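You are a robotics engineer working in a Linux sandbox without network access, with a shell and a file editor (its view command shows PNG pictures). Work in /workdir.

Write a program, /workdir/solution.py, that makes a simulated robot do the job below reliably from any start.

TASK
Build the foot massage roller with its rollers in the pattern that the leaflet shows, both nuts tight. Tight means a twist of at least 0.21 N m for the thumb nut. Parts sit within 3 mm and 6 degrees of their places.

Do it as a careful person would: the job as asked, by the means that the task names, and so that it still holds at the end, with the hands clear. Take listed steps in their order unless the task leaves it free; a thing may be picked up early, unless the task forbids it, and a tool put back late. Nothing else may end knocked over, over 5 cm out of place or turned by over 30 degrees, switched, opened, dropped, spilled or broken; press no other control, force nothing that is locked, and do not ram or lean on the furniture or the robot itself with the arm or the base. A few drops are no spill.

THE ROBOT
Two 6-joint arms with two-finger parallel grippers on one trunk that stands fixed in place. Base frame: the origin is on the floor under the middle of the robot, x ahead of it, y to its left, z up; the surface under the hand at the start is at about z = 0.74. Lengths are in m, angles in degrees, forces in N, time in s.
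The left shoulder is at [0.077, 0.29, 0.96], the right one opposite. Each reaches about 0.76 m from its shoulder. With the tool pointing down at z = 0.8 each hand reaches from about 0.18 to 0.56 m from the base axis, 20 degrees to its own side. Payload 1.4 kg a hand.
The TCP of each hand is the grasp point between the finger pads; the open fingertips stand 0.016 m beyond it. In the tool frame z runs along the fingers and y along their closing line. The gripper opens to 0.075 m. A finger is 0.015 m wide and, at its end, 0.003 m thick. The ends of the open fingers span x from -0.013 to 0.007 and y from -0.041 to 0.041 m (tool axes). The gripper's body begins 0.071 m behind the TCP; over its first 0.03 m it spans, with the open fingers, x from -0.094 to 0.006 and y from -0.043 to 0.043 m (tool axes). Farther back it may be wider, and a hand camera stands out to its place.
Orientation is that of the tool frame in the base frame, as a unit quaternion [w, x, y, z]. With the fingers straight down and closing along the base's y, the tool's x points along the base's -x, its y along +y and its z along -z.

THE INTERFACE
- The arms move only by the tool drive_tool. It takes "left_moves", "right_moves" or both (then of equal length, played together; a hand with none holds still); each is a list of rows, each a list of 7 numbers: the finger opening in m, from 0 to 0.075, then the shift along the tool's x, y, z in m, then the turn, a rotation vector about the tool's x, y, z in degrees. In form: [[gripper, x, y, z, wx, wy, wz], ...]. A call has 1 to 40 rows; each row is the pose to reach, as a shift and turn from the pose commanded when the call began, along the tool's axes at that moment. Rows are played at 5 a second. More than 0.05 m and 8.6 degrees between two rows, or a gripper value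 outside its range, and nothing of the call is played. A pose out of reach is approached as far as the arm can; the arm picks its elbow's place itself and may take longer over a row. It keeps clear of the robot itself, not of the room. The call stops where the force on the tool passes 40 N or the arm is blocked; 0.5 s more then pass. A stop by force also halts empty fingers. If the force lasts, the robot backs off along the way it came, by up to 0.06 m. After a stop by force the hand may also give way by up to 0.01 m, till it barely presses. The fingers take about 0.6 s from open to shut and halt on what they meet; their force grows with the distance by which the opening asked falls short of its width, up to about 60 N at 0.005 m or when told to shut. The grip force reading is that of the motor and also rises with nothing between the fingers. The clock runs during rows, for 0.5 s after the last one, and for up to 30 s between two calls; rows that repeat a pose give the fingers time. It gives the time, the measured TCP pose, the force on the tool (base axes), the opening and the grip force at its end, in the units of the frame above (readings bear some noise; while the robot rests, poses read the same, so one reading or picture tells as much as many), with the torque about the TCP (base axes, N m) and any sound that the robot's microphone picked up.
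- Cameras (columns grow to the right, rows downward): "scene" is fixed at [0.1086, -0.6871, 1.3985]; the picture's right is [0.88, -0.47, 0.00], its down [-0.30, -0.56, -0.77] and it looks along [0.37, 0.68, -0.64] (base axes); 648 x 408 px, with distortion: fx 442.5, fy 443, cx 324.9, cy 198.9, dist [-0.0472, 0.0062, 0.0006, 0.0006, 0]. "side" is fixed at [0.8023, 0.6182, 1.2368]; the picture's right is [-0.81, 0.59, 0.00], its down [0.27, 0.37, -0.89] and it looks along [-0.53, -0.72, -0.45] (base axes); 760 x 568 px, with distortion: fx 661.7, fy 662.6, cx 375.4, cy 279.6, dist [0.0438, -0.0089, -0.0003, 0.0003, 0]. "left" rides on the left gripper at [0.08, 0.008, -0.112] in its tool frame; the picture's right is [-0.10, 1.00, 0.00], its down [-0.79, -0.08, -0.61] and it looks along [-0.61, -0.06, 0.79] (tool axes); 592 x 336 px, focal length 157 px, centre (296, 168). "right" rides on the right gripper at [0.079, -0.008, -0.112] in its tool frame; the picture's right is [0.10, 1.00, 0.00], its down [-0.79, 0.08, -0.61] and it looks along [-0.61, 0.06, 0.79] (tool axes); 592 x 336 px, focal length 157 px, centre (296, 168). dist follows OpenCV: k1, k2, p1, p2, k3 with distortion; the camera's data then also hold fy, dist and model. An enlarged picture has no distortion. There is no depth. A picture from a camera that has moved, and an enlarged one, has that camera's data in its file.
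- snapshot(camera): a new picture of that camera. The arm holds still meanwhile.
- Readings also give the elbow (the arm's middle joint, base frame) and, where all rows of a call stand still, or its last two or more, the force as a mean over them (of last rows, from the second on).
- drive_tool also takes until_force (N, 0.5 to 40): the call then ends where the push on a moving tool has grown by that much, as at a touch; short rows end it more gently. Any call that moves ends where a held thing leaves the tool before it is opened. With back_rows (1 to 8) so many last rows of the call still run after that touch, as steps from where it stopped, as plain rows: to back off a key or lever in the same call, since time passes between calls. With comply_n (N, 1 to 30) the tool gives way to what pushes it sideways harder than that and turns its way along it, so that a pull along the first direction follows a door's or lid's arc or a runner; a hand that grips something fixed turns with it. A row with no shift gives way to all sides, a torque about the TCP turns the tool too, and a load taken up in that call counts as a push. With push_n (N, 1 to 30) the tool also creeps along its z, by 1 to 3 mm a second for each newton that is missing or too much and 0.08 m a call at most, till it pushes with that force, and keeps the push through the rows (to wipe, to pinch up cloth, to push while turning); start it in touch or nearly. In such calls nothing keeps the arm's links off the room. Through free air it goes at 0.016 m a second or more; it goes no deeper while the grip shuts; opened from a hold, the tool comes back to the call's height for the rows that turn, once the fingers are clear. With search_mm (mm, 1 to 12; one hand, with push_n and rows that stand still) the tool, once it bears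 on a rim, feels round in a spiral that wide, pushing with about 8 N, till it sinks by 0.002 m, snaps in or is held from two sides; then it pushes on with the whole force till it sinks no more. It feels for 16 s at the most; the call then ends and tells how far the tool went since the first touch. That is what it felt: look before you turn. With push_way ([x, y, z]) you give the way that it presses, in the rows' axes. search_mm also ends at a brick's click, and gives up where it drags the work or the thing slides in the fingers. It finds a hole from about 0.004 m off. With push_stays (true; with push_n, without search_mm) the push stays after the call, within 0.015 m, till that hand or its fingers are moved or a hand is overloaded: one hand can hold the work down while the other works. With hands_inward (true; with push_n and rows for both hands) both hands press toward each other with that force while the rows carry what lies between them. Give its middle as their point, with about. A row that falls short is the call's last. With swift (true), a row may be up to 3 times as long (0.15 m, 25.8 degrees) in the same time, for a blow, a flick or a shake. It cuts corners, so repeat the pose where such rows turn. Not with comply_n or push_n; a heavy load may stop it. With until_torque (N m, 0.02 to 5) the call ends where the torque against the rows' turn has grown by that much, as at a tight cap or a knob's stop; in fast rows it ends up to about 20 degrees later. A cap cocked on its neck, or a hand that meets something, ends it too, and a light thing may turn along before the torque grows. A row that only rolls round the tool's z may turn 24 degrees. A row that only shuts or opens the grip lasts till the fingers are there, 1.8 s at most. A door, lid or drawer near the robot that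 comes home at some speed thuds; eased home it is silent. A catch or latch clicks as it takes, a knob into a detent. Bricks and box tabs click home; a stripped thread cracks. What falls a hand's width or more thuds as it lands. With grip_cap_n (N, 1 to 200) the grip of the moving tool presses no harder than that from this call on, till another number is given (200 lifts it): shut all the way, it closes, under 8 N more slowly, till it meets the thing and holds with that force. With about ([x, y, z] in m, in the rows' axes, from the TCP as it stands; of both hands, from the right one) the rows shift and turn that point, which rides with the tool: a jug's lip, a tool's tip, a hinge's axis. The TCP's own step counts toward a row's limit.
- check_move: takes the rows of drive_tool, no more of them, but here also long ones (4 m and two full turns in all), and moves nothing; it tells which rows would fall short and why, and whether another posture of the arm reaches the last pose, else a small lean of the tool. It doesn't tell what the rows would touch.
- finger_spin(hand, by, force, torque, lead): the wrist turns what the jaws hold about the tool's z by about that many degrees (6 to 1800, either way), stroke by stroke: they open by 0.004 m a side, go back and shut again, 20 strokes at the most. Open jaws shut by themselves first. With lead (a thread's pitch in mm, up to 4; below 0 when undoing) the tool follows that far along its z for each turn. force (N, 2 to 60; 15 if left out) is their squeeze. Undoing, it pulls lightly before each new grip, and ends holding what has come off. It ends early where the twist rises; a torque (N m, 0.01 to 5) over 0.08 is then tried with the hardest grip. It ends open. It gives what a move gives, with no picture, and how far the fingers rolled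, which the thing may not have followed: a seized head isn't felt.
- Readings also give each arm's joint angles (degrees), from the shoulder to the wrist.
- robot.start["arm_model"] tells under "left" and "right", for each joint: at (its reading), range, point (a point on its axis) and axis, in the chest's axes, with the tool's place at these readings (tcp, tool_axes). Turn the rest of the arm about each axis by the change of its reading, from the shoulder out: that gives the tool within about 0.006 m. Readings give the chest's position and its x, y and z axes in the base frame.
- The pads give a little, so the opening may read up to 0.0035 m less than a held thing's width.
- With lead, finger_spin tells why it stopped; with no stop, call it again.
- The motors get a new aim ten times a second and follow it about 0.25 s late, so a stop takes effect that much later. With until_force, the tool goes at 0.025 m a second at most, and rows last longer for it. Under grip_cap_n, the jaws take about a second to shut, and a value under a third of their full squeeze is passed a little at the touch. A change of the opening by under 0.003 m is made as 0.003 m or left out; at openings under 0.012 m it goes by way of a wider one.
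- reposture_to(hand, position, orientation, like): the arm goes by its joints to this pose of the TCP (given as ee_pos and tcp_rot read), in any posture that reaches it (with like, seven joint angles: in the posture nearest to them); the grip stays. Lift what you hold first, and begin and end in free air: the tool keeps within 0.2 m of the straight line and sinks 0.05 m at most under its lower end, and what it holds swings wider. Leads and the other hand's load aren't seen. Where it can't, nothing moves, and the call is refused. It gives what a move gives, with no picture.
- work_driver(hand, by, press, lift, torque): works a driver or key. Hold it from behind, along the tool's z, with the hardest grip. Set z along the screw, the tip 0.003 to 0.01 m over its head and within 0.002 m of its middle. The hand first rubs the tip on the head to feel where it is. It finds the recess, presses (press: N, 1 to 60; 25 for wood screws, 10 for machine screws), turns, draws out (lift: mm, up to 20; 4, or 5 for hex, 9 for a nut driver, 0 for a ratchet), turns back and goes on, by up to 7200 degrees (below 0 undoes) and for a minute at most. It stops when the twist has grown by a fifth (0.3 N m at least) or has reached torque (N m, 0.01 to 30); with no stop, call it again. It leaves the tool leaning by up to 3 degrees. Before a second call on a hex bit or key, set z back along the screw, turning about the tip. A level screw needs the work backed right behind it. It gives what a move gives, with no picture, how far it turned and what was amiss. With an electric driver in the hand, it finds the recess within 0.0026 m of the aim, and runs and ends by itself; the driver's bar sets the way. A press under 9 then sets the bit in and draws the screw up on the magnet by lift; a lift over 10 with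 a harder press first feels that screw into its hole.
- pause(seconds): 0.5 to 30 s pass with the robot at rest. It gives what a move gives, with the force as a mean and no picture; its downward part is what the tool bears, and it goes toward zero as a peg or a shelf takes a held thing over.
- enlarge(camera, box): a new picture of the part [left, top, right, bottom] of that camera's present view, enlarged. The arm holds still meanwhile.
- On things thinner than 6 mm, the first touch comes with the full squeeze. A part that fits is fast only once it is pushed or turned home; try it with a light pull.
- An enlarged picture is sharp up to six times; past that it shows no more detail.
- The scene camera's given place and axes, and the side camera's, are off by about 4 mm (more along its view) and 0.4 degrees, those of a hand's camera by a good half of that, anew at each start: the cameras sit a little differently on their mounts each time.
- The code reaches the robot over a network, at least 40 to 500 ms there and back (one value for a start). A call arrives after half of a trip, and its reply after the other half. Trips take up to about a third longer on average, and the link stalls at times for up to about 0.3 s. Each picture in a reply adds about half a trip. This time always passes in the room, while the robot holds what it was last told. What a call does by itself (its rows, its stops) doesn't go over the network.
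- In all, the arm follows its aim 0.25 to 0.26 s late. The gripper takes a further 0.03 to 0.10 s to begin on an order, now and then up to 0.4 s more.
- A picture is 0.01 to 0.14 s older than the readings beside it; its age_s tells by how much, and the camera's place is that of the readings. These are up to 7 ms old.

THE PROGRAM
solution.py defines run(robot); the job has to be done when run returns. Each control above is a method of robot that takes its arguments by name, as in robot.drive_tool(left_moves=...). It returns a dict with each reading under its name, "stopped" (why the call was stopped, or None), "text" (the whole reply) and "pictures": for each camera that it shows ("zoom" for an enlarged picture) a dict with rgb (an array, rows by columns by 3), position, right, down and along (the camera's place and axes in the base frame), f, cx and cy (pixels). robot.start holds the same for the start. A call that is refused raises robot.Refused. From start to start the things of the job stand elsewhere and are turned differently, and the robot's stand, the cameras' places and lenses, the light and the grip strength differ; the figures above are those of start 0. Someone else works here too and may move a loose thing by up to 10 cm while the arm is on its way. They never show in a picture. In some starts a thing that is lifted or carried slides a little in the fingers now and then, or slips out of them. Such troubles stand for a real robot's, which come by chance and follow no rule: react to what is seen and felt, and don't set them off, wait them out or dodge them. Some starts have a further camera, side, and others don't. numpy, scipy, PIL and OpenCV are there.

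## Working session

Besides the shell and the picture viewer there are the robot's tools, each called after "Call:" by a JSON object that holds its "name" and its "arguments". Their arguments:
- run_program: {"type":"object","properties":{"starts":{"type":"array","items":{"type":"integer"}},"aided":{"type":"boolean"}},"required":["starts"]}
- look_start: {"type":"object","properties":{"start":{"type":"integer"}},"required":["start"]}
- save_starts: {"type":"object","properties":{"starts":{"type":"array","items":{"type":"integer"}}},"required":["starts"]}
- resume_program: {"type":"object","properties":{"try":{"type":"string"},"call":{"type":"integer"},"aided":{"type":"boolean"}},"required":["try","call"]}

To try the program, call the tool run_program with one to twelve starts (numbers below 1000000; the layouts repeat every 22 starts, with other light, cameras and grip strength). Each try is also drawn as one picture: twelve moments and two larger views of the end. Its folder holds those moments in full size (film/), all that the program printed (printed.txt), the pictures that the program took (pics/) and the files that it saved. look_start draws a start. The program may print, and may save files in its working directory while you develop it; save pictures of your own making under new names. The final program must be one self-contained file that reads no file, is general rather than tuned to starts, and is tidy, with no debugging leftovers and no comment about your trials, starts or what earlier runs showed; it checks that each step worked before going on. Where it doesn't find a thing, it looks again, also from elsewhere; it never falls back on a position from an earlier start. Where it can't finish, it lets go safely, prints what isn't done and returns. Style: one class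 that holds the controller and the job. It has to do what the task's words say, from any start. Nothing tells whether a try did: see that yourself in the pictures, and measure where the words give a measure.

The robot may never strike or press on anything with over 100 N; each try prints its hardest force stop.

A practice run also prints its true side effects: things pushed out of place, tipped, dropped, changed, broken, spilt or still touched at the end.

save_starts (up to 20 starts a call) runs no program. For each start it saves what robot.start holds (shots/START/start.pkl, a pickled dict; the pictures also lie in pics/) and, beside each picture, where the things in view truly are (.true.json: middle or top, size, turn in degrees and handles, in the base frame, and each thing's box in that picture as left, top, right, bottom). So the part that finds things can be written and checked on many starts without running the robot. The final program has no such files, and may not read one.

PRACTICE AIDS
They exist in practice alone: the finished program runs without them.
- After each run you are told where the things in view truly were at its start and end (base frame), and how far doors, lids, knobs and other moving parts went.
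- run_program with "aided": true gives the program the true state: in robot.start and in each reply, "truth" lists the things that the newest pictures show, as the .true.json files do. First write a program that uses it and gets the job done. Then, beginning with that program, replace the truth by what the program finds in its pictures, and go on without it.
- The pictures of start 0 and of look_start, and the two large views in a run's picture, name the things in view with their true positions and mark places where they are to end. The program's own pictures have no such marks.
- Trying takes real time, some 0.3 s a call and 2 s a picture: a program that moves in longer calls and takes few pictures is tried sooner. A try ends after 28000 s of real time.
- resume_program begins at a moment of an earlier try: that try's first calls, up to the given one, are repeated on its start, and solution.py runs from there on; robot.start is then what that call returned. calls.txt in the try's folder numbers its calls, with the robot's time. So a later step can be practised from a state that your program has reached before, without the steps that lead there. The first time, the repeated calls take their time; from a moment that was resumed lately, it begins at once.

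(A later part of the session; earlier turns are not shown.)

Call:
{"name": "run_program", "arguments": {"starts": [50,54,56,57,59,60,63,64,46,53,61,65], "aided": true}}

```text
start 50: the program ran to its end; ended at 2631 s after 1980 calls; force stops 0; side effects: none; picture: runs/032_start50/film.png
truly, at the start (base frame, m): roller axle middle [0.58, -0.07, 0.814], turned -90.0 degrees; roller axle middle [0.58, -0.118, 0.814], turned -90.0 degrees; roller axle middle [0.58, -0.166, 0.814], turned -90.0 degrees; roller axle middle [0.58, -0.214, 0.814], turned -90.0 degrees; ribbed roller middle [0.501, 0.332, 0.768], turned -106.0 degrees; fluted roller middle [0.559, 0.341, 0.768], turned 157.0 degrees; fluted roller middle [0.515, -0.103, 0.768], turned -87.0 degrees; ribbed roller middle [0.598, 0.25, 0.768], turned 35.0 degrees; knobbly roller middle [0.391, 0.451, 0.754], turned 175.0 degrees; knobbly roller middle [0.487, 0.217, 0.768], turned -177.0 degrees; knobbly roller middle [0.527, -0.222, 0.768], turned 35.0 degrees; knobbly roller middle [0.313, 0.237, 0.754], turned -104.0 degrees; ribbed roller middle [0.566, 0.438, 0.754], turned 152.0 degrees; fluted roller middle [0.637, 0.399, 0.754], turned -86.0 degrees; fluted roller middle [0.432, -0.215, 0.768], turned 28.0 degrees; ribbed roller middle [0.46, 0.262, 0.768], turned 171.0 degrees
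truly, at the end (base frame, m): roller axle middle [0.5, 0.028, 0.817], turned -103.0 degrees; roller axle middle [0.501, 0.062, 0.817], turned -77.0 degrees; roller axle middle [0.501, 0.096, 0.817], turned -56.0 degrees; roller axle middle [0.501, 0.13, 0.817], turned -55.0 degrees; ribbed roller middle [0.5, 0.13, 0.786], turned 175.0 degrees; fluted roller middle [0.501, 0.096, 0.786], turned 85.0 degrees; fluted roller middle [0.501, 0.062, 0.786], turned -31.0 degrees; ribbed roller middle [0.5, 0.13, 0.85], turned -2.0 degrees; knobbly roller middle [0.5, 0.028, 0.818], turned 152.0 degrees; knobbly roller middle [0.5, 0.13, 0.818], turned 26.0 degrees; knobbly roller middle [0.501, 0.096, 0.818], turned 100.0 degrees; knobbly roller middle [0.501, 0.062, 0.818], turned -19.0 degrees; ribbed roller middle [0.5, 0.028, 0.85], turned 21.0 degrees; fluted roller middle [0.501, 0.062, 0.85], turned -65.0 degrees; fluted roller middle [0.501, 0.096, 0.85], turned 104.0 degrees; ribbed roller middle [0.5, 0.028, 0.786], turned 98.0 degrees
The massage roller is built and both nuts are tight.
calls 1980 real 8968 cpu 200

start 54: the program ran to its end; ended at 1424 s after 1053 calls; force stops 0; side effects: none; picture: runs/032_start54/film.png
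truly, at the start (base frame, m): roller axle middle [0.53, -0.07, 0.814], turned -90.0 degrees; roller axle middle [0.53, -0.118, 0.814], turned -90.0 degrees; roller axle middle [0.53, -0.166, 0.814], turned -90.0 degrees; roller axle middle [0.53, -0.214, 0.814], turned -90.0 degrees; ribbed roller middle [0.41, 0.211, 0.768], turned -177.0 degrees; fluted roller middle [0.467, 0.217, 0.768], turned -153.0 degrees; fluted roller middle [0.483, -0.158, 0.768], turned -122.0 degrees; ribbed roller middle [0.38, 0.335, 0.768], turned 120.0 degrees; knobbly roller middle [0.6, 0.375, 0.754], turned -93.0 degrees; knobbly roller middle [0.426, 0.442, 0.754], turned -7.0 degrees; knobbly roller middle [0.427, -0.13, 0.768], turned -106.0 degrees; knobbly roller middle [0.323, 0.289, 0.768], turned 173.0 degrees; ribbed roller middle [0.335, 0.392, 0.768], turned 34.0 degrees; fluted roller middle [0.462, 0.276, 0.768], turned -39.0 degrees; fluted roller middle [0.415, -0.226, 0.768], turned 163.0 degrees; ribbed roller middle [0.26, 0.233, 0.754], turned -82.0 degrees
truly, at the end (base frame, m): roller axle middle [0.45, 0.029, 0.817], turned -106.0 degrees; roller axle middle [0.45, 0.063, 0.817], turned -78.0 degrees; roller axle middle [0.45, 0.096, 0.817], turned -76.0 degrees; roller axle middle [0.451, 0.131, 0.817], turned -37.0 degrees; ribbed roller middle [0.451, 0.13, 0.85], turned 143.0 degrees; fluted roller middle [0.451, 0.062, 0.85], turned 89.0 degrees; fluted roller middle [0.45, 0.062, 0.786], turned -60.0 degrees; ribbed roller middle [0.45, 0.029, 0.786], turned 30.0 degrees; knobbly roller middle [0.45, 0.029, 0.818], turned -20.0 degrees; knobbly roller middle [0.45, 0.062, 0.818], turned -76.0 degrees; knobbly roller middle [0.45, 0.096, 0.818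], turned -47.0 degrees; knobbly roller middle [0.451, 0.13, 0.818], turned 94.0 degrees; ribbed roller middle [0.451, 0.13, 0.786], turned -63.0 degrees; fluted roller middle [0.45, 0.096, 0.786], turned -128.0 degrees; fluted roller middle [0.45, 0.096, 0.85], turned -125.0 degrees; ribbed roller middle [0.45, 0.029, 0.85], turned -123.0 degrees
The massage roller is built and both nuts are tight.
calls 1053 real 4094 cpu 112

start 56: the program ran to its end; ended at 1614 s after 1137 calls; force stops 0; side effects: none; picture: runs/032_start56/film.png
truly, at the start (base frame, m): roller axle middle [0.58, -0.27, 0.814], turned -90.0 degrees; roller axle middle [0.58, -0.318, 0.814], turned -90.0 degrees; roller axle middle [0.58, -0.366, 0.814], turned -90.0 degrees; roller axle middle [0.58, -0.414, 0.814], turned -90.0 degrees; ribbed roller middle [0.349, 0.003, 0.768], turned 25.0 degrees; fluted roller middle [0.438, 0.155, 0.768], turned 89.0 degrees; fluted roller middle [0.453, -0.368, 0.768], turned 53.0 degrees; ribbed roller middle [0.655, 0.19, 0.754], turned -95.0 degrees; knobbly roller middle [0.509, 0.253, 0.754], turned 172.0 degrees; knobbly roller middle [0.413, 0.078, 0.768], turned 95.0 degrees; knobbly roller middle [0.53, -0.373, 0.768], turned 89.0 degrees; knobbly roller middle [0.383, 0.183, 0.768], turned 71.0 degrees; ribbed roller middle [0.479, 0.091, 0.768], turned -71.0 degrees; fluted roller middle [0.551, 0.019, 0.768], turned 135.0 degrees; fluted roller middle [0.544, -0.423, 0.768], turned 95.0 degrees; ribbed roller middle [0.31, -0.152, 0.754], turned -88.0 degrees
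truly, at the end (base frame, m): roller axle middle [0.501, -0.07, 0.817], turned -77.0 degrees; roller axle middle [0.501, -0.104, 0.817], turned -79.0 degrees; roller axle middle [0.5, -0.138, 0.817], turned -78.0 degrees; roller axle middle [0.5, -0.172, 0.817], turned -79.0 degrees; ribbed roller middle [0.501, -0.069, 0.786], turned 67.0 degrees; fluted roller middle [0.501, -0.138, 0.85], turned 58.0 degrees; fluted roller middle [0.501, -0.104, 0.786], turned 145.0 degrees; ribbed roller middle [0.5, -0.172, 0.85], turned -118.0 degrees; knobbly roller middle [0.5, -0.172, 0.818], turned -51.0 degrees; knobbly roller middle [0.501, -0.104, 0.818], turned 135.0 degrees; knobbly roller middle [0.501, -0.07, 0.818], turned -175.0 degrees; knobbly roller middle [0.501, -0.138, 0.818], turned 7.0 degrees; ribbed roller middle [0.5, -0.172, 0.786], turned -27.0 degrees; fluted roller middle [0.501, -0.104, 0.85], turned 106.0 degrees; fluted roller middle [0.501, -0.138, 0.786], turned 168.0 degrees; ribbed roller middle [0.501, -0.07, 0.85], turned -121.0 degrees
The massage roller is built and both nuts are tight.
calls 1137 real 4550 cpu 117

start 57: the program ran to its end; ended at 1222 s after 947 calls; force stops 0; side effects: none; picture: runs/032_start57/film.png
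truly, at the start (base frame, m): roller axle middle [0.53, -0.17, 0.814], turned -90.0 degrees; roller axle middle [0.53, -0.218, 0.814], turned -90.0 degrees; roller axle middle [0.53, -0.266, 0.814], turned -90.0 degrees; roller axle middle [0.53, -0.314, 0.814], turned -90.0 degrees; ribbed roller middle [0.369, 0.112, 0.768], turned 151.0 degrees; fluted roller middle [0.405, 0.304, 0.768], turned -133.0 degrees; fluted roller middle [0.493, -0.265, 0.768], turned 69.0 degrees; ribbed roller middle [0.538, 0.207, 0.768], turned -41.0 degrees; knobbly roller middle [0.259, 0.206, 0.754], turned -93.0 degrees; knobbly roller middle [0.546, 0.104, 0.768], turned -61.0 degrees; knobbly roller middle [0.403, -0.279, 0.768], turned 151.0 degrees; knobbly roller middle [0.494, 0.266, 0.768], turned 109.0 degrees; ribbed roller middle [0.394, 0.236, 0.768], turned 111.0 degrees; fluted roller middle [0.305, 0.117, 0.768], turned -104.0 degrees; fluted roller middle [0.383, -0.329, 0.768], turned 162.0 degrees; ribbed roller middle [0.455, 0.193, 0.768], turned 20.0 degrees
truly, at the end (base frame, m): roller axle middle [0.45, -0.072, 0.817], turned -102.0 degrees; roller axle middle [0.45, -0.037, 0.817], turned -76.0 degrees; roller axle middle [0.45, -0.004, 0.817], turned -77.0 degrees; roller axle middle [0.451, 0.03, 0.817], turned -33.0 degrees; ribbed roller middle [0.451, 0.03, 0.786], turned 106.0 degrees; fluted roller middle [0.451, -0.003, 0.786], turned 149.0 degrees; fluted roller middle [0.451, -0.037, 0.85], turned 152.0 degrees; ribbed roller middle [0.45, -0.072, 0.85], turned -119.0 degrees; knobbly roller middle [0.45, -0.072, 0.818], turned -58.0 degrees; knobbly roller middle [0.451, -0.037, 0.818], turned -116.0 degrees; knobbly roller middle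 [0.451, -0.003, 0.818], turned -134.0 degrees; knobbly roller middle [0.451, 0.03, 0.818], turned 43.0 degrees; ribbed roller middle [0.45, -0.072, 0.786], turned -3.0 degrees; fluted roller middle [0.451, -0.038, 0.786], turned -130.0 degrees; fluted roller middle [0.451, -0.003, 0.85], turned -114.0 degrees; ribbed roller middle [0.451, 0.03, 0.85], turned -35.0 degrees
The massage roller is built and both nuts are tight.
calls 947 real 3957 cpu 100

start 59: the program ran to its end; ended at 1183 s after 926 calls; force stops 0; side effects: none; picture: runs/032_start59/film.png
truly, at the start (base frame, m): roller axle middle [0.48, -0.27, 0.814], turned -90.0 degrees; roller axle middle [0.48, -0.318, 0.814], turned -90.0 degrees; roller axle middle [0.48, -0.366, 0.814], turned -90.0 degrees; roller axle middle [0.48, -0.414, 0.814], turned -90.0 degrees; ribbed roller middle [0.495, -0.013, 0.768], turned 142.0 degrees; fluted roller middle [0.22, 0.086, 0.754], turned 82.0 degrees; fluted roller middle [0.252, -0.37, 0.768], turned 100.0 degrees; ribbed roller middle [0.286, 0.01, 0.768], turned -37.0 degrees; knobbly roller middle [0.453, 0.106, 0.768], turned -165.0 degrees; knobbly roller middle [0.332, 0.119, 0.768], turned 84.0 degrees; knobbly roller middle [0.431, -0.415, 0.768], turned -53.0 degrees; knobbly roller middle [0.491, 0.209, 0.768], turned 165.0 degrees; ribbed roller middle [0.307, 0.188, 0.768], turned -26.0 degrees; fluted roller middle [0.424, 0.167, 0.768], turned 125.0 degrees; fluted roller middle [0.385, -0.329, 0.768], turned 25.0 degrees; ribbed roller middle [0.552, 0.111, 0.754], turned 78.0 degrees
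truly, at the end (base frame, m): roller axle middle [0.399, -0.103, 0.817], turned -80.0 degrees; roller axle middle [0.4, -0.07, 0.817], turned -71.0 degrees; roller axle middle [0.4, -0.137, 0.817], turned -58.0 degrees; roller axle middle [0.399, -0.171, 0.817], turned -79.0 degrees; ribbed roller middle [0.4, -0.171, 0.786], turned 114.0 degrees; fluted roller middle [0.399, -0.137, 0.85], turned -3.0 degrees; fluted roller middle [0.399, -0.103, 0.85], turned -109.0 degrees; ribbed roller middle [0.4, -0.069, 0.786], turned 5.0 degrees; knobbly roller middle [0.4, -0.137, 0.818], turned 147.0 degrees; knobbly roller middle [0.399, -0.103, 0.818], turned 51.0 degrees; knobbly roller middle [0.4, -0.07, 0.818], turned 40.0 degrees; knobbly roller middle [0.399, -0.171, 0.818], turned 107.0 degrees; ribbed roller middle [0.401, -0.07, 0.85], turned -65.0 degrees; fluted roller middle [0.4, -0.137, 0.786], turned 57.0 degrees; fluted roller middle [0.399, -0.103, 0.786], turned 94.0 degrees; ribbed roller middle [0.552, 0.111, 0.754], turned 78.0 degrees
Giving up, as 6 attempts with the ribbed have failed. Not fitted: ribbed, rail, nut, nut.
calls 926 real 1952 cpu 209

start 60: the program ran to its end; ended at 1602 s after 1157 calls; force stops 0; side effects: none; picture: runs/032_start60/film.png
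truly, at the start (base frame, m): roller axle middle [0.58, -0.12, 0.814], turned -90.0 degrees; roller axle middle [0.58, -0.168, 0.814], turned -90.0 degrees; roller axle middle [0.58, -0.216, 0.814], turned -90.0 degrees; roller axle middle [0.58, -0.264, 0.814], turned -90.0 degrees; ribbed roller middle [0.558, 0.339, 0.768], turned -5.0 degrees; fluted roller middle [0.464, 0.196, 0.768], turned 13.0 degrees; fluted roller middle [0.393, -0.272, 0.768], turned 34.0 degrees; ribbed roller middle [0.526, 0.276, 0.768], turned 7.0 degrees; knobbly roller middle [0.307, 0.118, 0.754], turned 96.0 degrees; knobbly roller middle [0.452, 0.354, 0.768], turned -32.0 degrees; knobbly roller middle [0.45, -0.135, 0.768], turned 167.0 degrees; knobbly roller middle [0.606, 0.152, 0.768], turned -173.0 degrees; ribbed roller middle [0.381, 0.337, 0.768], turned -35.0 degrees; fluted roller middle [0.445, -0.085, 0.768], turned -84.0 degrees; fluted roller middle [0.518, -0.152, 0.768], turned 104.0 degrees; ribbed roller middle [0.452, 0.268, 0.768], turned 138.0 degrees
truly, at the end (base frame, m): roller axle middle [0.5, -0.022, 0.817], turned -105.0 degrees; roller axle middle [0.5, 0.012, 0.817], turned -70.0 degrees; roller axle middle [0.5, 0.046, 0.817], turned -67.0 degrees; roller axle middle [0.501, 0.08, 0.817], turned -60.0 degrees; ribbed roller middle [0.5, -0.022, 0.786], turned -89.0 degrees; fluted roller middle [0.5, 0.046, 0.786], turned -58.0 degrees; fluted roller middle [0.5, 0.046, 0.85], turned 99.0 degrees; ribbed roller middle [0.501, 0.08, 0.786], turned -70.0 degrees; knobbly roller middle [0.5, -0.022, 0.818], turned 31.0 degrees; knobbly roller middle [0.5, 0.08, 0.818], turned -124.0 degrees; knobbly roller middle [0.5, 0.012, 0.818], turned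 -138.0 degrees; knobbly roller middle [0.5, 0.046, 0.818], turned 115.0 degrees; ribbed roller middle [0.5, -0.022, 0.85], turned -117.0 degrees; fluted roller middle [0.5, 0.012, 0.85], turned -28.0 degrees; fluted roller middle [0.5, 0.012, 0.786], turned 159.0 degrees; ribbed roller middle [0.501, 0.08, 0.85], turned 55.0 degrees
The massage roller is built and both nuts are tight.
calls 1157 real 5488 cpu 117

start 63: the program ran to its end; ended at 1314 s after 843 calls; force stops 0; side effects: none; picture: runs/032_start63/film.png
truly, at the start (base frame, m): roller axle middle [0.53, -0.12, 0.814], turned -90.0 degrees; roller axle middle [0.53, -0.168, 0.814], turned -90.0 degrees; roller axle middle [0.53, -0.216, 0.814], turned -90.0 degrees; roller axle middle [0.53, -0.264, 0.814], turned -90.0 degrees; ribbed roller middle [0.262, 0.249, 0.754], turned -86.0 degrees; fluted roller middle [0.301, 0.349, 0.768], turned 165.0 degrees; fluted roller middle [0.336, -0.14, 0.768], turned -94.0 degrees; ribbed roller middle [0.466, 0.308, 0.768], turned 159.0 degrees; knobbly roller middle [0.384, 0.313, 0.768], turned 128.0 degrees; knobbly roller middle [0.604, 0.28, 0.754], turned 86.0 degrees; knobbly roller middle [0.469, -0.233, 0.768], turned -114.0 degrees; knobbly roller middle [0.529, 0.352, 0.768], turned 14.0 degrees; ribbed roller middle [0.45, 0.181, 0.768], turned -38.0 degrees; fluted roller middle [0.264, -0.089, 0.754], turned -83.0 degrees; fluted roller middle [0.489, -0.152, 0.768], turned -22.0 degrees; ribbed roller middle [0.519, 0.189, 0.768], turned 103.0 degrees
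truly, at the end (base frame, m): roller axle middle [0.45, -0.022, 0.817], turned -101.0 degrees; roller axle middle [0.45, 0.013, 0.817], turned -82.0 degrees; roller axle middle [0.45, 0.046, 0.817], turned -75.0 degrees; roller axle middle [0.45, 0.08, 0.817], turned -35.0 degrees; ribbed roller middle [0.45, -0.021, 0.85], turned -84.0 degrees; fluted roller middle [0.451, 0.047, 0.85], turned 41.0 degrees; fluted roller middle [0.451, 0.047, 0.786], turned -45.0 degrees; ribbed roller middle [0.45, 0.081, 0.786], turned 88.0 degrees; knobbly roller middle [0.45, 0.081, 0.818], turned 50.0 degrees; knobbly roller middle [0.45, -0.022, 0.818], turned 6.0 degrees; knobbly roller middle [0.451, 0.013, 0.818], turned -57.0 degrees; knobbly roller middle [0.451, 0.047, 0.818], turned -67.0 degrees; ribbed roller middle [0.45, 0.081, 0.85], turned -106.0 degrees; fluted roller middle [0.451, 0.013, 0.85], turned -146.0 degrees; fluted roller middle [0.45, 0.013, 0.786], turned 58.0 degrees; ribbed roller middle [0.45, -0.021, 0.786], turned 25.0 degrees
The massage roller is built and both nuts are tight.
calls 843 real 3656 cpu 81

start 64: the program ran to its end; ended at 1826 s after 1174 calls; force stops 0; side effects: none; picture: runs/032_start64/film.png
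truly, at the start (base frame, m): roller axle middle [0.53, -0.27, 0.814], turned -90.0 degrees; roller axle middle [0.53, -0.318, 0.814], turned -90.0 degrees; roller axle middle [0.53, -0.366, 0.814], turned -90.0 degrees; roller axle middle [0.53, -0.414, 0.814], turned -90.0 degrees; ribbed roller middle [0.544, 0.204, 0.768], turned 161.0 degrees; fluted roller middle [0.486, 0.116, 0.768], turned 11.0 degrees; fluted roller middle [0.313, -0.289, 0.768], turned -94.0 degrees; ribbed roller middle [0.304, 0.112, 0.768], turned -111.0 degrees; knobbly roller middle [0.547, -0.053, 0.768], turned -116.0 degrees; knobbly roller middle [0.464, 0.243, 0.754], turned 2.0 degrees; knobbly roller middle [0.481, -0.342, 0.768], turned -119.0 degrees; knobbly roller middle [0.374, 0.095, 0.768], turned -102.0 degrees; ribbed roller middle [0.264, 0.155, 0.754], turned -84.0 degrees; fluted roller middle [0.389, 0.042, 0.768], turned -138.0 degrees; fluted roller middle [0.488, -0.286, 0.768], turned 4.0 degrees; ribbed roller middle [0.385, 0.161, 0.768], turned 159.0 degrees
truly, at the end (base frame, m): roller axle middle [0.45, -0.07, 0.817], turned -84.0 degrees; roller axle middle [0.45, -0.104, 0.817], turned -79.0 degrees; roller axle middle [0.45, -0.138, 0.817], turned -84.0 degrees; roller axle middle [0.45, -0.172, 0.817], turned -81.0 degrees; ribbed roller middle [0.45, -0.069, 0.786], turned 91.0 degrees; fluted roller middle [0.45, -0.137, 0.85], turned 52.0 degrees; fluted roller middle [0.45, -0.137, 0.786], turned -16.0 degrees; ribbed roller middle [0.45, -0.069, 0.85], turned -141.0 degrees; knobbly roller middle [0.45, -0.103, 0.818], turned -54.0 degrees; knobbly roller middle [0.45, -0.172, 0.818], turned 36.0 degrees; knobbly roller middle [0.45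, -0.069, 0.818], turned -28.0 degrees; knobbly roller middle [0.45, -0.137, 0.818], turned -148.0 degrees; ribbed roller middle [0.45, -0.172, 0.85], turned -90.0 degrees; fluted roller middle [0.45, -0.103, 0.85], turned -110.0 degrees; fluted roller middle [0.45, -0.103, 0.786], turned 94.0 degrees; ribbed roller middle [0.45, -0.171, 0.786], turned 120.0 degrees
The massage roller is built and both nuts are tight.
calls 1174 real 4728 cpu 170

start 46: the program ran to its end; ended at 2341 s after 2022 calls; force stops 0; side effects: foot roller frame tipped; picture: runs/032_start46/film.png
truly, at the start (base frame, m): roller axle middle [0.53, -0.07, 0.814], turned -90.0 degrees; roller axle middle [0.53, -0.118, 0.814], turned -90.0 degrees; roller axle middle [0.53, -0.166, 0.814], turned -90.0 degrees; roller axle middle [0.53, -0.214, 0.814], turned -90.0 degrees; ribbed roller middle [0.259, 0.233, 0.754], turned 98.0 degrees; fluted roller middle [0.48, 0.44, 0.754], turned 171.0 degrees; fluted roller middle [0.442, -0.119, 0.768], turned -109.0 degrees; ribbed roller middle [0.552, 0.341, 0.768], turned 144.0 degrees; knobbly roller middle [0.476, -0.057, 0.768], turned 125.0 degrees; knobbly roller middle [0.453, 0.367, 0.768], turned 94.0 degrees; knobbly roller middle [0.3, -0.216, 0.768], turned -166.0 degrees; knobbly roller middle [0.559, 0.444, 0.754], turned -175.0 degrees; ribbed roller middle [0.316, 0.436, 0.754], turned 7.0 degrees; fluted roller middle [0.26, 0.026, 0.754], turned 94.0 degrees; fluted roller middle [0.495, -0.228, 0.768], turned -110.0 degrees; ribbed roller middle [0.503, 0.241, 0.768], turned 76.0 degrees
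truly, at the end (base frame, m): roller axle middle [0.545, 0.026, 0.774], turned -90.0 degrees; roller axle middle [0.547, 0.06, 0.774], turned -102.0 degrees; roller axle middle [0.546, 0.094, 0.774], turned -110.0 degrees; roller axle middle [0.546, 0.128, 0.774], turned -97.0 degrees; ribbed roller middle [0.578, 0.024, 0.767], turned 104.0 degrees; fluted roller middle [0.58, 0.058, 0.767], turned 92.0 degrees; fluted roller middle [0.519, 0.096, 0.779], turned -101.0 degrees; ribbed roller middle [0.516, 0.028, 0.779], turned -119.0 degrees; knobbly roller middle [0.549, 0.06, 0.773], turned -21.0 degrees; knobbly roller middle [0.552, 0.128, 0.773], turned -178.0 degrees; knobbly roller middle [0.551, 0.094, 0.773], turned -82.0 degrees; knobbly roller middle [0.547, 0.026, 0.773], turned -96.0 degrees; ribbed roller middle [0.584, 0.126, 0.767], turned -92.0 degrees; fluted roller middle [0.582, 0.092, 0.767], turned -36.0 degrees; fluted roller middle [0.518, 0.062, 0.779], turned -108.0 degrees; ribbed roller middle [0.521, 0.13, 0.779], turned -166.0 degrees
Giving up, as 6 attempts with the nut have failed. Not fitted: nut, nut.
calls 2022 real 3613 cpu 246

start 53: the program ran to its end; ended at 1721 s after 1083 calls; force stops 0; side effects: none; picture: runs/032_start53/film.png
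truly, at the start (base frame, m): roller axle middle [0.58, -0.22, 0.814], turned -90.0 degrees; roller axle middle [0.58, -0.268, 0.814], turned -90.0 degrees; roller axle middle [0.58, -0.316, 0.814], turned -90.0 degrees; roller axle middle [0.58, -0.364, 0.814], turned -90.0 degrees; ribbed roller middle [0.601, 0.158, 0.768], turned -165.0 degrees; fluted roller middle [0.529, 0.133, 0.768], turned -46.0 degrees; fluted roller middle [0.528, -0.31, 0.768], turned 66.0 degrees; ribbed roller middle [0.314, 0.221, 0.754], turned -80.0 degrees; knobbly roller middle [0.315, 0.163, 0.754], turned -92.0 degrees; knobbly roller middle [0.462, 0.096, 0.768], turned 99.0 degrees; knobbly roller middle [0.466, -0.371, 0.768], turned 52.0 degrees; knobbly roller middle [0.606, 0.101, 0.768], turned -89.0 degrees; ribbed roller middle [0.509, 0.284, 0.754], turned 168.0 degrees; fluted roller middle [0.508, 0.205, 0.768], turned -9.0 degrees; fluted roller middle [0.5, -0.236, 0.768], turned -90.0 degrees; ribbed roller middle [0.571, 0.301, 0.754], turned 176.0 degrees
truly, at the end (base frame, m): roller axle middle [0.499, -0.122, 0.817], turned -106.0 degrees; roller axle middle [0.5, -0.088, 0.817], turned -56.0 degrees; roller axle middle [0.5, -0.02, 0.817], turned -82.0 degrees; roller axle middle [0.5, -0.054, 0.817], turned -45.0 degrees; ribbed roller middle [0.5, -0.02, 0.786], turned 145.0 degrees; fluted roller middle [0.5, -0.053, 0.85], turned -99.0 degrees; fluted roller middle [0.499, -0.088, 0.786], turned 151.0 degrees; ribbed roller middle [0.499, -0.122, 0.786], turned -82.0 degrees; knobbly roller middle [0.499, -0.122, 0.818], turned 110.0 degrees; knobbly roller middle [0.5, -0.053, 0.818], turned 143.0 degrees; knobbly roller middle [0.5, -0.02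, 0.818], turned 146.0 degrees; knobbly roller middle [0.5, -0.088, 0.818], turned -142.0 degrees; ribbed roller middle [0.5, -0.02, 0.85], turned 100.0 degrees; fluted roller middle [0.5, -0.088, 0.85], turned -55.0 degrees; fluted roller middle [0.5, -0.054, 0.786], turned -15.0 degrees; ribbed roller middle [0.499, -0.121, 0.85], turned -168.0 degrees
The massage roller is built and both nuts are tight.
calls 1083 real 4800 cpu 122

start 61: the program ran to its end; ended at 1529 s after 903 calls; force stops 0; side effects: none; picture: runs/032_start61/film.png
truly, at the start (base frame, m): roller axle middle [0.48, -0.27, 0.814], turned -90.0 degrees; roller axle middle [0.48, -0.318, 0.814], turned -90.0 degrees; roller axle middle [0.48, -0.366, 0.814], turned -90.0 degrees; roller axle middle [0.48, -0.414, 0.814], turned -90.0 degrees; ribbed roller middle [0.221, -0.072, 0.754], turned -89.0 degrees; fluted roller middle [0.22, 0.115, 0.754], turned 96.0 degrees; fluted roller middle [0.417, -0.286, 0.768], turned 132.0 degrees; ribbed roller middle [0.459, 0.178, 0.768], turned 136.0 degrees; knobbly roller middle [0.292, 0.131, 0.768], turned 140.0 degrees; knobbly roller middle [0.299, 0.19, 0.768], turned -137.0 degrees; knobbly roller middle [0.266, -0.331, 0.768], turned 114.0 degrees; knobbly roller middle [0.415, 0.024, 0.768], turned 4.0 degrees; ribbed roller middle [0.501, 0.105, 0.768], turned 57.0 degrees; fluted roller middle [0.496, -0.011, 0.768], turned -164.0 degrees; fluted roller middle [0.347, -0.313, 0.768], turned 177.0 degrees; ribbed roller middle [0.219, -0.006, 0.754], turned 88.0 degrees
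truly, at the end (base frame, m): roller axle middle [0.401, -0.07, 0.817], turned -78.0 degrees; roller axle middle [0.4, -0.104, 0.817], turned -76.0 degrees; roller axle middle [0.4, -0.138, 0.817], turned -58.0 degrees; roller axle middle [0.4, -0.172, 0.817], turned -96.0 degrees; ribbed roller middle [0.4, -0.172, 0.85], turned -98.0 degrees; fluted roller middle [0.401, -0.138, 0.85], turned 92.0 degrees; fluted roller middle [0.401, -0.138, 0.786], turned -145.0 degrees; ribbed roller middle [0.401, -0.07, 0.786], turned 58.0 degrees; knobbly roller middle [0.401, -0.104, 0.818], turned 124.0 degrees; knobbly roller middle [0.4, -0.172, 0.818], turned -141.0 degrees; knobbly roller middle [0.401, -0.07, 0.818], turned -136.0 degrees; knobbly roller middle [0.401, -0.138, 0.818], turned 59.0 degrees; ribbed roller middle [0.4, -0.172, 0.786], turned 14.0 degrees; fluted roller middle [0.401, -0.104, 0.85], turned 142.0 degrees; fluted roller middle [0.401, -0.104, 0.786], turned -93.0 degrees; ribbed roller middle [0.401, -0.07, 0.85], turned 79.0 degrees
The massage roller is built and both nuts are tight.
calls 903 real 4222 cpu 84

start 65: the program ran to its end; ended at 1410 s after 1067 calls; force stops 0; side effects: none; picture: runs/032_start65/film.png
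truly, at the start (base frame, m): roller axle middle [0.48, -0.17, 0.814], turned -90.0 degrees; roller axle middle [0.48, -0.218, 0.814], turned -90.0 degrees; roller axle middle [0.48, -0.266, 0.814], turned -90.0 degrees; roller axle middle [0.48, -0.314, 0.814], turned -90.0 degrees; ribbed roller middle [0.317, 0.157, 0.768], turned 143.0 degrees; fluted roller middle [0.401, 0.176, 0.768], turned 136.0 degrees; fluted roller middle [0.381, -0.319, 0.768], turned -69.0 degrees; ribbed roller middle [0.303, 0.345, 0.754], turned 179.0 degrees; knobbly roller middle [0.394, 0.342, 0.754], turned 176.0 degrees; knobbly roller middle [0.246, 0.187, 0.768], turned 17.0 degrees; knobbly roller middle [0.343, -0.19, 0.768], turned 106.0 degrees; knobbly roller middle [0.25, 0.123, 0.768], turned 157.0 degrees; ribbed roller middle [0.488, 0.289, 0.768], turned -98.0 degrees; fluted roller middle [0.476, 0.186, 0.768], turned 151.0 degrees; fluted roller middle [0.445, -0.279, 0.768], turned -156.0 degrees; ribbed roller middle [0.409, 0.266, 0.768], turned 145.0 degrees
truly, at the end (base frame, m): roller axle middle [0.4, -0.072, 0.817], turned -100.0 degrees; roller axle middle [0.4, -0.038, 0.817], turned -78.0 degrees; roller axle middle [0.4, -0.004, 0.817], turned -39.0 degrees; roller axle middle [0.4, 0.03, 0.817], turned -31.0 degrees; ribbed roller middle [0.401, 0.03, 0.786], turned 85.0 degrees; fluted roller middle [0.401, -0.038, 0.786], turned 77.0 degrees; fluted roller middle [0.401, -0.004, 0.786], turned 13.0 degrees; ribbed roller middle [0.4, -0.072, 0.85], turned -53.0 degrees; knobbly roller middle [0.4, -0.072, 0.818], turned 3.0 degrees; knobbly roller middle [0.401, -0.038, 0.818], turned 26.0 degrees; knobbly roller middle [0.401, 0.03,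 0.818], turned 171.0 degrees; knobbly roller middle [0.401, -0.004, 0.818], turned 101.0 degrees; ribbed roller middle [0.4, -0.072, 0.786], turned 168.0 degrees; fluted roller middle [0.401, -0.038, 0.85], turned 82.0 degrees; fluted roller middle [0.401, -0.004, 0.85], turned -73.0 degrees; ribbed roller middle [0.401, 0.03, 0.85], turned 74.0 degrees
The massage roller is built and both nuts are tight.
calls 1067 real 4006 cpu 102
```

```bash
cd /workdir; sort -k2 -n tmp/mem.txt | tail -1; python3 st.py 032 | sed 's/  */ /g; s/SETBACK/SB/g; s/NOTE //g' | cut -c1-900
```

```text
bash: line 111: setsid: command not found
== 032_start46 0:ssssXsssp. 1:ssssp. 2:sssXssp. 3:ss.. 4:ss.... 5:ss.... 6:ss.... 7:ss.... 8:ss.... 9:ss.... 10:ss.... 11L:ss.p. 12L:ss... 13L:ss.. 14L:ss.. 15L:ss.. 16:ss.. 17:ssXs S: 17:ss.ss.sssss.sssss.sssss.sssss.sssss.sssss.s 17:ss.sssss.sssss.sssss.sssss.sssss.sssss.sssss.s 17:sss.sss.sssss.sss.sssss.sssss.s
 53 t59 rffrkkkkrffr [448 72] 2 | 410 seen [ 0.83 2.44 -4.5 0.14 -0.57 -0.01] 0.62 | 540 seen [-1.7 2.91 -2.11 -0.24 -1.73 -0.04] 0.56 | 605 seen [-2.49 -2.32 0.78 5.33 -0.82 0.1 ] 0.67 | 744 t836 stroke left 22 20 | 750 t844 SB the nut is not seen in its place | 794 t898 stock False 1 2 | 794 t898 nochoice | 873 seen [-3.14 2.75 0.42 1.2 1.63 0.07] 0.56 | 909 seen [-0.52 0.56 0.93 -3.12 -4.12 0.02] 0.73 | 923 seen [-1. 0.57 -0.39 2.79 3.15 -0.07] 0.51 | 928 seen [ 0.48 3.01 0.8 0.9 1.46 -0.03] 0.49 | 940 seen [ 0.71 -0.43 -0.13 1.63 1.33 0.19] 0.6 | 952 seen [ 1.57 -4.03 -0.34 -5.66 -7.52 -0.24] 0.71 | 978 seen [ 1.08 1.77 2.04 6.94 5.48 -0.4 ] 0.59 | 983 seen [-2.22 4.92 0.3 0.6 -1.99 -0.27] 0.64 | 1019 seen [ 1.03 -1.55 0.06 -0.7 -1.46 -0.12] 0.57 | 1033 seen [-0.99 -1. -0.51 -0.44 -0.25 -0.04] 0.51 | 1038 seen [ 3.17 -0.14 0.97 0.89 2.01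 0.2 ] 0.55 | 1050 seen [-0.8 -2.35 -2.36 -0.43
== 032_start50 0:sss.. 1:ssss.. 2:ss.. 3:ss.. 4:s.... 5:ss.... 6:ss.... 7:ss.... 8:ss.... 9:ssp... 10L:sss... 11L:ss... 12:ss... 13:ss... SL: 14L:ss.. SL: 15L:ss.. 16:ssss.Xss.XssXsX 12:s.. 16: 12:s... 16:ssss.. 17:ssXs 17:ssssXsssss.sssss.sssss.sssss.sssss.sssss.sssss.s 18:ssXs
 53 t67 rffrkkkkrffr [497 81] 2 | 326 seen [-2.21 -5.52 -5.13 -0.26 -0.12 -0. ] 0.82 | 434 seen [-0.75 1.66 1.54 0.25 -6.31 0.02] 0.38 | 439 seen [1.98 2.64 1.62 0.26 6.21 0.01] 0.72 | 504 seen [ 2.21 4.9 -0.86 -0.83 2.3 0.04] 0.58 | 563 t722 nochoice | 563 t722 nochoice | 563 t722 nochoice | 563 t722 nochoice | 563 t722 nochoice | 563 t722 nochoice | 563 t722 nochoice | 608 t790 nochoice | 608 t790 nochoice | 608 t790 nochoice | 608 t790 nochoice | 608 t790 nochoice | 608 t790 nochoice | 608 t790 nochoice | 663 seen [ 1.31 1.25 -6.33 -0.69 1.06 0.01] 0.36 | 670 seen [ 1.96 1.22 1.92 -0.46 -0.15 0.84] 0.36 | 682 seen [ 1.28 0.5 0.28 -0.52 -0.19 0.78] 0.38 | 694 seen [ 2.12 1. 2.28 -0.04 -0.28 0.16] 0.38 | 722 t948 relax True | 727 t952 search 10.93 10.37 | 732 t974 relax True | 736 seen [ 0.07 1.88 0.57 6.59 -0. 0.32] 0.71 | 737 t978 search 6.51 10.54 | 740 t983 SB the rail does not go i
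== 032_start53 0:sspp 1:ss.. 2:ssp. 3:ssXss.. 4:ss... 5:ss.... 6:ss.... 7L:ss.... 8:ss... 9:ss.... 10:ss..p. 11L: 11L:ss... 12L:ss... 13:ss.. 14:ss.. 15L:ss.. 16:sss.. 17:ssXs 18:ssXs
 53 t72 rffrkkkkrffr [509 -78] 2 | 445 pick 0.25 36.60 | 445 t638 SB the knobbly is no longer where it was | 631 seen [-0.3 4.19 2.12 -0. 0.45 -0.01] 0.63 | 727 t1042 stroke left 17 40 | 893 t1366 twist 45 14 0.17 | 908 t1388 twist 45 7 0.49 | 954 t1446 stroke right 21 20 | 1076 t1712 twist 45 5 0.61 | 1083 t1720 rss 279 | 1083 t1720 MARK DONE
== 032_start54 0:ssss.. 1:sss.. 2:sssXssp. 3:sssp. 4:ss.... 5:ss.... 6:ss.pp. 7:ss.... 8:ss.... 9:ssp..p 10L:ss... SL: 11L:ss... 12:ss... 13:ss... 14:ss.pp 15L:ss.. 16:ss.. 17:ssXs 18:ssXs
 53 t61 rffrkkkkrffr [451 78] 2 | 66 seen [ 1.13 -1.54 -5.1 0.95 0.69 0. ] 0.53 | 500 t586 nochoice | 500 t586 nochoice | 500 t586 nochoice | 500 t586 nochoice | 500 t586 nochoice | 500 t586 nochoice | 500 t586 nochoice | 755 t895 stroke left 22 20 | 866 t1121 twist 45 6 0.51 | 913 t1168 stroke right 20 20 | 1046 t1416 twist 40 7 0.48 | 1053 t1424 rss 277 | 1053 t1424 MARK DONE
== 032_start56 0:ssssXsssXssssXssssXssXsssp. 1:sssXssp. 2:sssp. 3:ssp. 4:ss.... 5:s.p.. 6:s.... 7:ss... 8:s.... 9:ss.... 10:ss.p. 11L:ss... 12L:ss... 13:ss.. 14:ss.. SL: 15L:ss.. 16:sss.. 17:ssXs 18:ssXs
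 53 t68 rffrkkkkrffr [ 500 -111] 2 | 506 part ribbed True 0.52 0.86 116 [ | 735 t906 nochoice | 735 t906 nochoice | 735 t906 nochoice | 735 t906 nochoice | 735 t906 nochoice | 735 t906 nochoice | 735 t906 nochoice | 849 t1063 stroke right 19 40 | 979 t1312 twist 45 6 0.59 | 1019 t1359 stroke right 22 20 | 1130 t1606 twist 45 5 0.62 | 1137 t1614 rss 276 | 1137 t1614 MARK DONE
== 032_start57 0:ss.. 1:sssp. 2:ssXss.. 3:ss.. 4:ss... 5:ss.p.p 6:ss.... 7:ss... 8:ss.... 9:ss.... 10:ss.... 11L:ss... 12:ss... 13:ss... 14:ss... 15:ss... 16:ss.. 17:ssXs 18:ssXs
 53 t56 rffrkkkkrffr [442 -18] 2 | 287 seen [1.39 2.76 1.82 2.96 0.27 0.07] 0.58 | 652 t717 stroke left 22 20 | 763 t944 twist 45 6 0.47 | 816 t993 stroke right 21 20 | 940 t1216 twist 45 7 0.53 | 947 t1222 rss 275 | 947 t1222 MARK DONE
== 032_start59 0:ssssXsssXsssp. 1:ssXsss.. 2:ssp. 3:ssp. 4:ss.... 5:ss.... 6:ss.... 7:ss.pp. 8: 8:ss.... 9:ss.... 10:ss.... 11:ss.... 12:ss... 13:ss... 14L:ss..
 53 t61 stock False 18 19 | 95 t139 stock False 18 19 | 95 t139 rffrkkkkrffr [ 397 -110] 2 | 433 pick 0.07 39.00 | 433 t508 SB the knobbly is no longer where it was | 476 t561 stock False 10 11 | 715 t859 nochoice | 715 t859 SB no ribbed can be brought to its place | 758 t913 stock False 3 4 | 758 t913 nochoice | 758 t913 SB no ribbed can be brought to its place | 800 t979 stock False 3 4 | 800 t979 nochoice | 800 t979 SB no ribbed can be brought to its place | 842 t1045 stock False 3 4 | 842 t1045 nochoice | 842 t1045 SB no ribbed can be brought to its place | 884 t1113 stock False 3 4 | 884 t1113 nochoice | 884 t1113 SB no ribbed can be brought to its place | 926 t1181 stock False 3 4 | 926 t1181 nochoice | 926 t1181 SB no ribbed can be brought to its place | 926 t1181 rss 372
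== 032_start60 0:ssXsssXssp. 1:sssp. 2:ssXsssp. 3:ss.. 4:ss... 5:ss..pp 6:ss..p. 7:ss.... 8:ss... 9:ss.... 10:ss.... 11L:ss... 12:ss... 13:ssppp 14:s... 15:ss.. 16:ss.XssXsX 16:ss.. 17:ssXs 18L:ssXs
 53 t63 rffrkkkkrffr [506 24] 2 | 700 t846 relax True | 705 t849 search 12.32 12.01 | 710 t871 relax True | 715 t874 search 10.92 11.42 | 718 t880 SB the rail does not go into its place | 831 t1013 stroke left 21 20 | 944 t1245 twist 8 2 0.32 | 956 t1260 twist 45 4 0.54 | 1006 t1319 stroke right 19 40 | 1150 t1594 twist 45 6 0.49 | 1157 t1602 rss 273 | 1157 t1602 MARK DONE
== 032_start61 0:ssssp. 1:ss.. 2:ssss.. 3:ss.. 4:ss... 5:ss.... 6:ss.... 7:ss.... 8:ss.... 9:ss.... 10:s.... 11:sspp.. 12L:ss... 13:ss... 14L:ss.. 15L:ss.. 16:ss.XssXs. 17:ssXs 18:ssXs
 48 t69 rffrkkkkrffr [ 397 -123] 1 | 595 t889 relax True | 599 t892 search 11.55 11.56 | 604 t916 relax True | 608 t920 search 11.06 10.76 | 651 t979 stroke right 22 20 | 760 t1232 twist 45 3 0.49 | 796 t1281 stroke right 22 20 | 897 t1521 twist 45 5 0.47 | 903 t1529 rss 226 | 903 t1529 MARK DONE
== 032_start63 0:ss.. 1:ssXsssXssp. 2:ssp. 3:ss.. 4:ss.... 5:ss.... 6:ss.... 7:ss.... 8:ss.... 9:ss.... 10:ss.... 11L:s.. 12:ss... 13:ss... 14L:ss.. 15L:ss.. 16:ss.. 17:ssXs 18:ssXs
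 61 t77 rffrkkkkrffr [448 21] 1 | 598 t796 stroke left 22 20 | 697 t1036 twist 45 6 0.52 | 730 t1075 stroke right 21 20 | 837 t1307 twist 45 3 0.49 | 843 t1314 rss 223 | 843 t1314 MARK DONE
== 032_start64 0:ssp. 1:sssp. 2:ssp. 3:ssXsssXssss.. 4:ss... 5:ss.... 6:ss.... 7:ssp... 8:ss.... 9:s.... 10:ss...p 11L:ss... 12:ssXsss.p. 13:ssp.. 14:ss... 15L:ss.. 16:ss.. 17:ssXs 18:ssXs
 53 t69 stock False 18 19 | 95 t149 stock False 18 19 | 95 t149 rffrkkkkrffr [ 445 -120] 2 | 676 t905 nochoice | 676 t905 SB no ribbed can be brought to its place | 719 t965 stock False 3 4 | 719 t965 nochoice | 719 t965 SB no ribbed can be brought to its place | 761 t1039 stock False 3 4 | 761 t1039 nochoice | 761 t1039 SB no ribbed can be brought to its place | 908 t1270 stroke right 22 20 | 1021 t1528 twist 45 4 0.49 | 1059 t1575 stroke right 22 20 | 1167 t1818 twist 45 3 0.47 | 1174 t1826 rss 375 | 1174 t1826 MARK DONE
== 032_start65 0:ssXsssss.. 1:ssssXssXsss.. 2:ssp. 3:ssss.. 4:ss.... 5:ss.... 6:ss.... 7:ss.... 8:ss.p.. 9: 9:ss.... 10:ss.... 11L:ss... 12:ss... 13:ss... 14:ss... 15L:ssXsss.. 16:ssXss.. 17:ssXs 18:ssXs
 53 t57 rffrkkkkrffr [394 -18] 2 | 415 part ribbed True 0.49 0.78 102 [0 | 449 pick 0.15 36.50 | 449 t496 SB the knobbly is no longer where it was | 796 t906 stroke left 22 20 | 896 t1133 twist 45 6 0.47 | 904 t1142 twist 45 1 0.51 | 947 t1188 stroke right 22 20 | 1060 t1404 twist 45 4 0.53 | 1067 t1410 rss 268 | 1067 t1410 MARK DONE
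```

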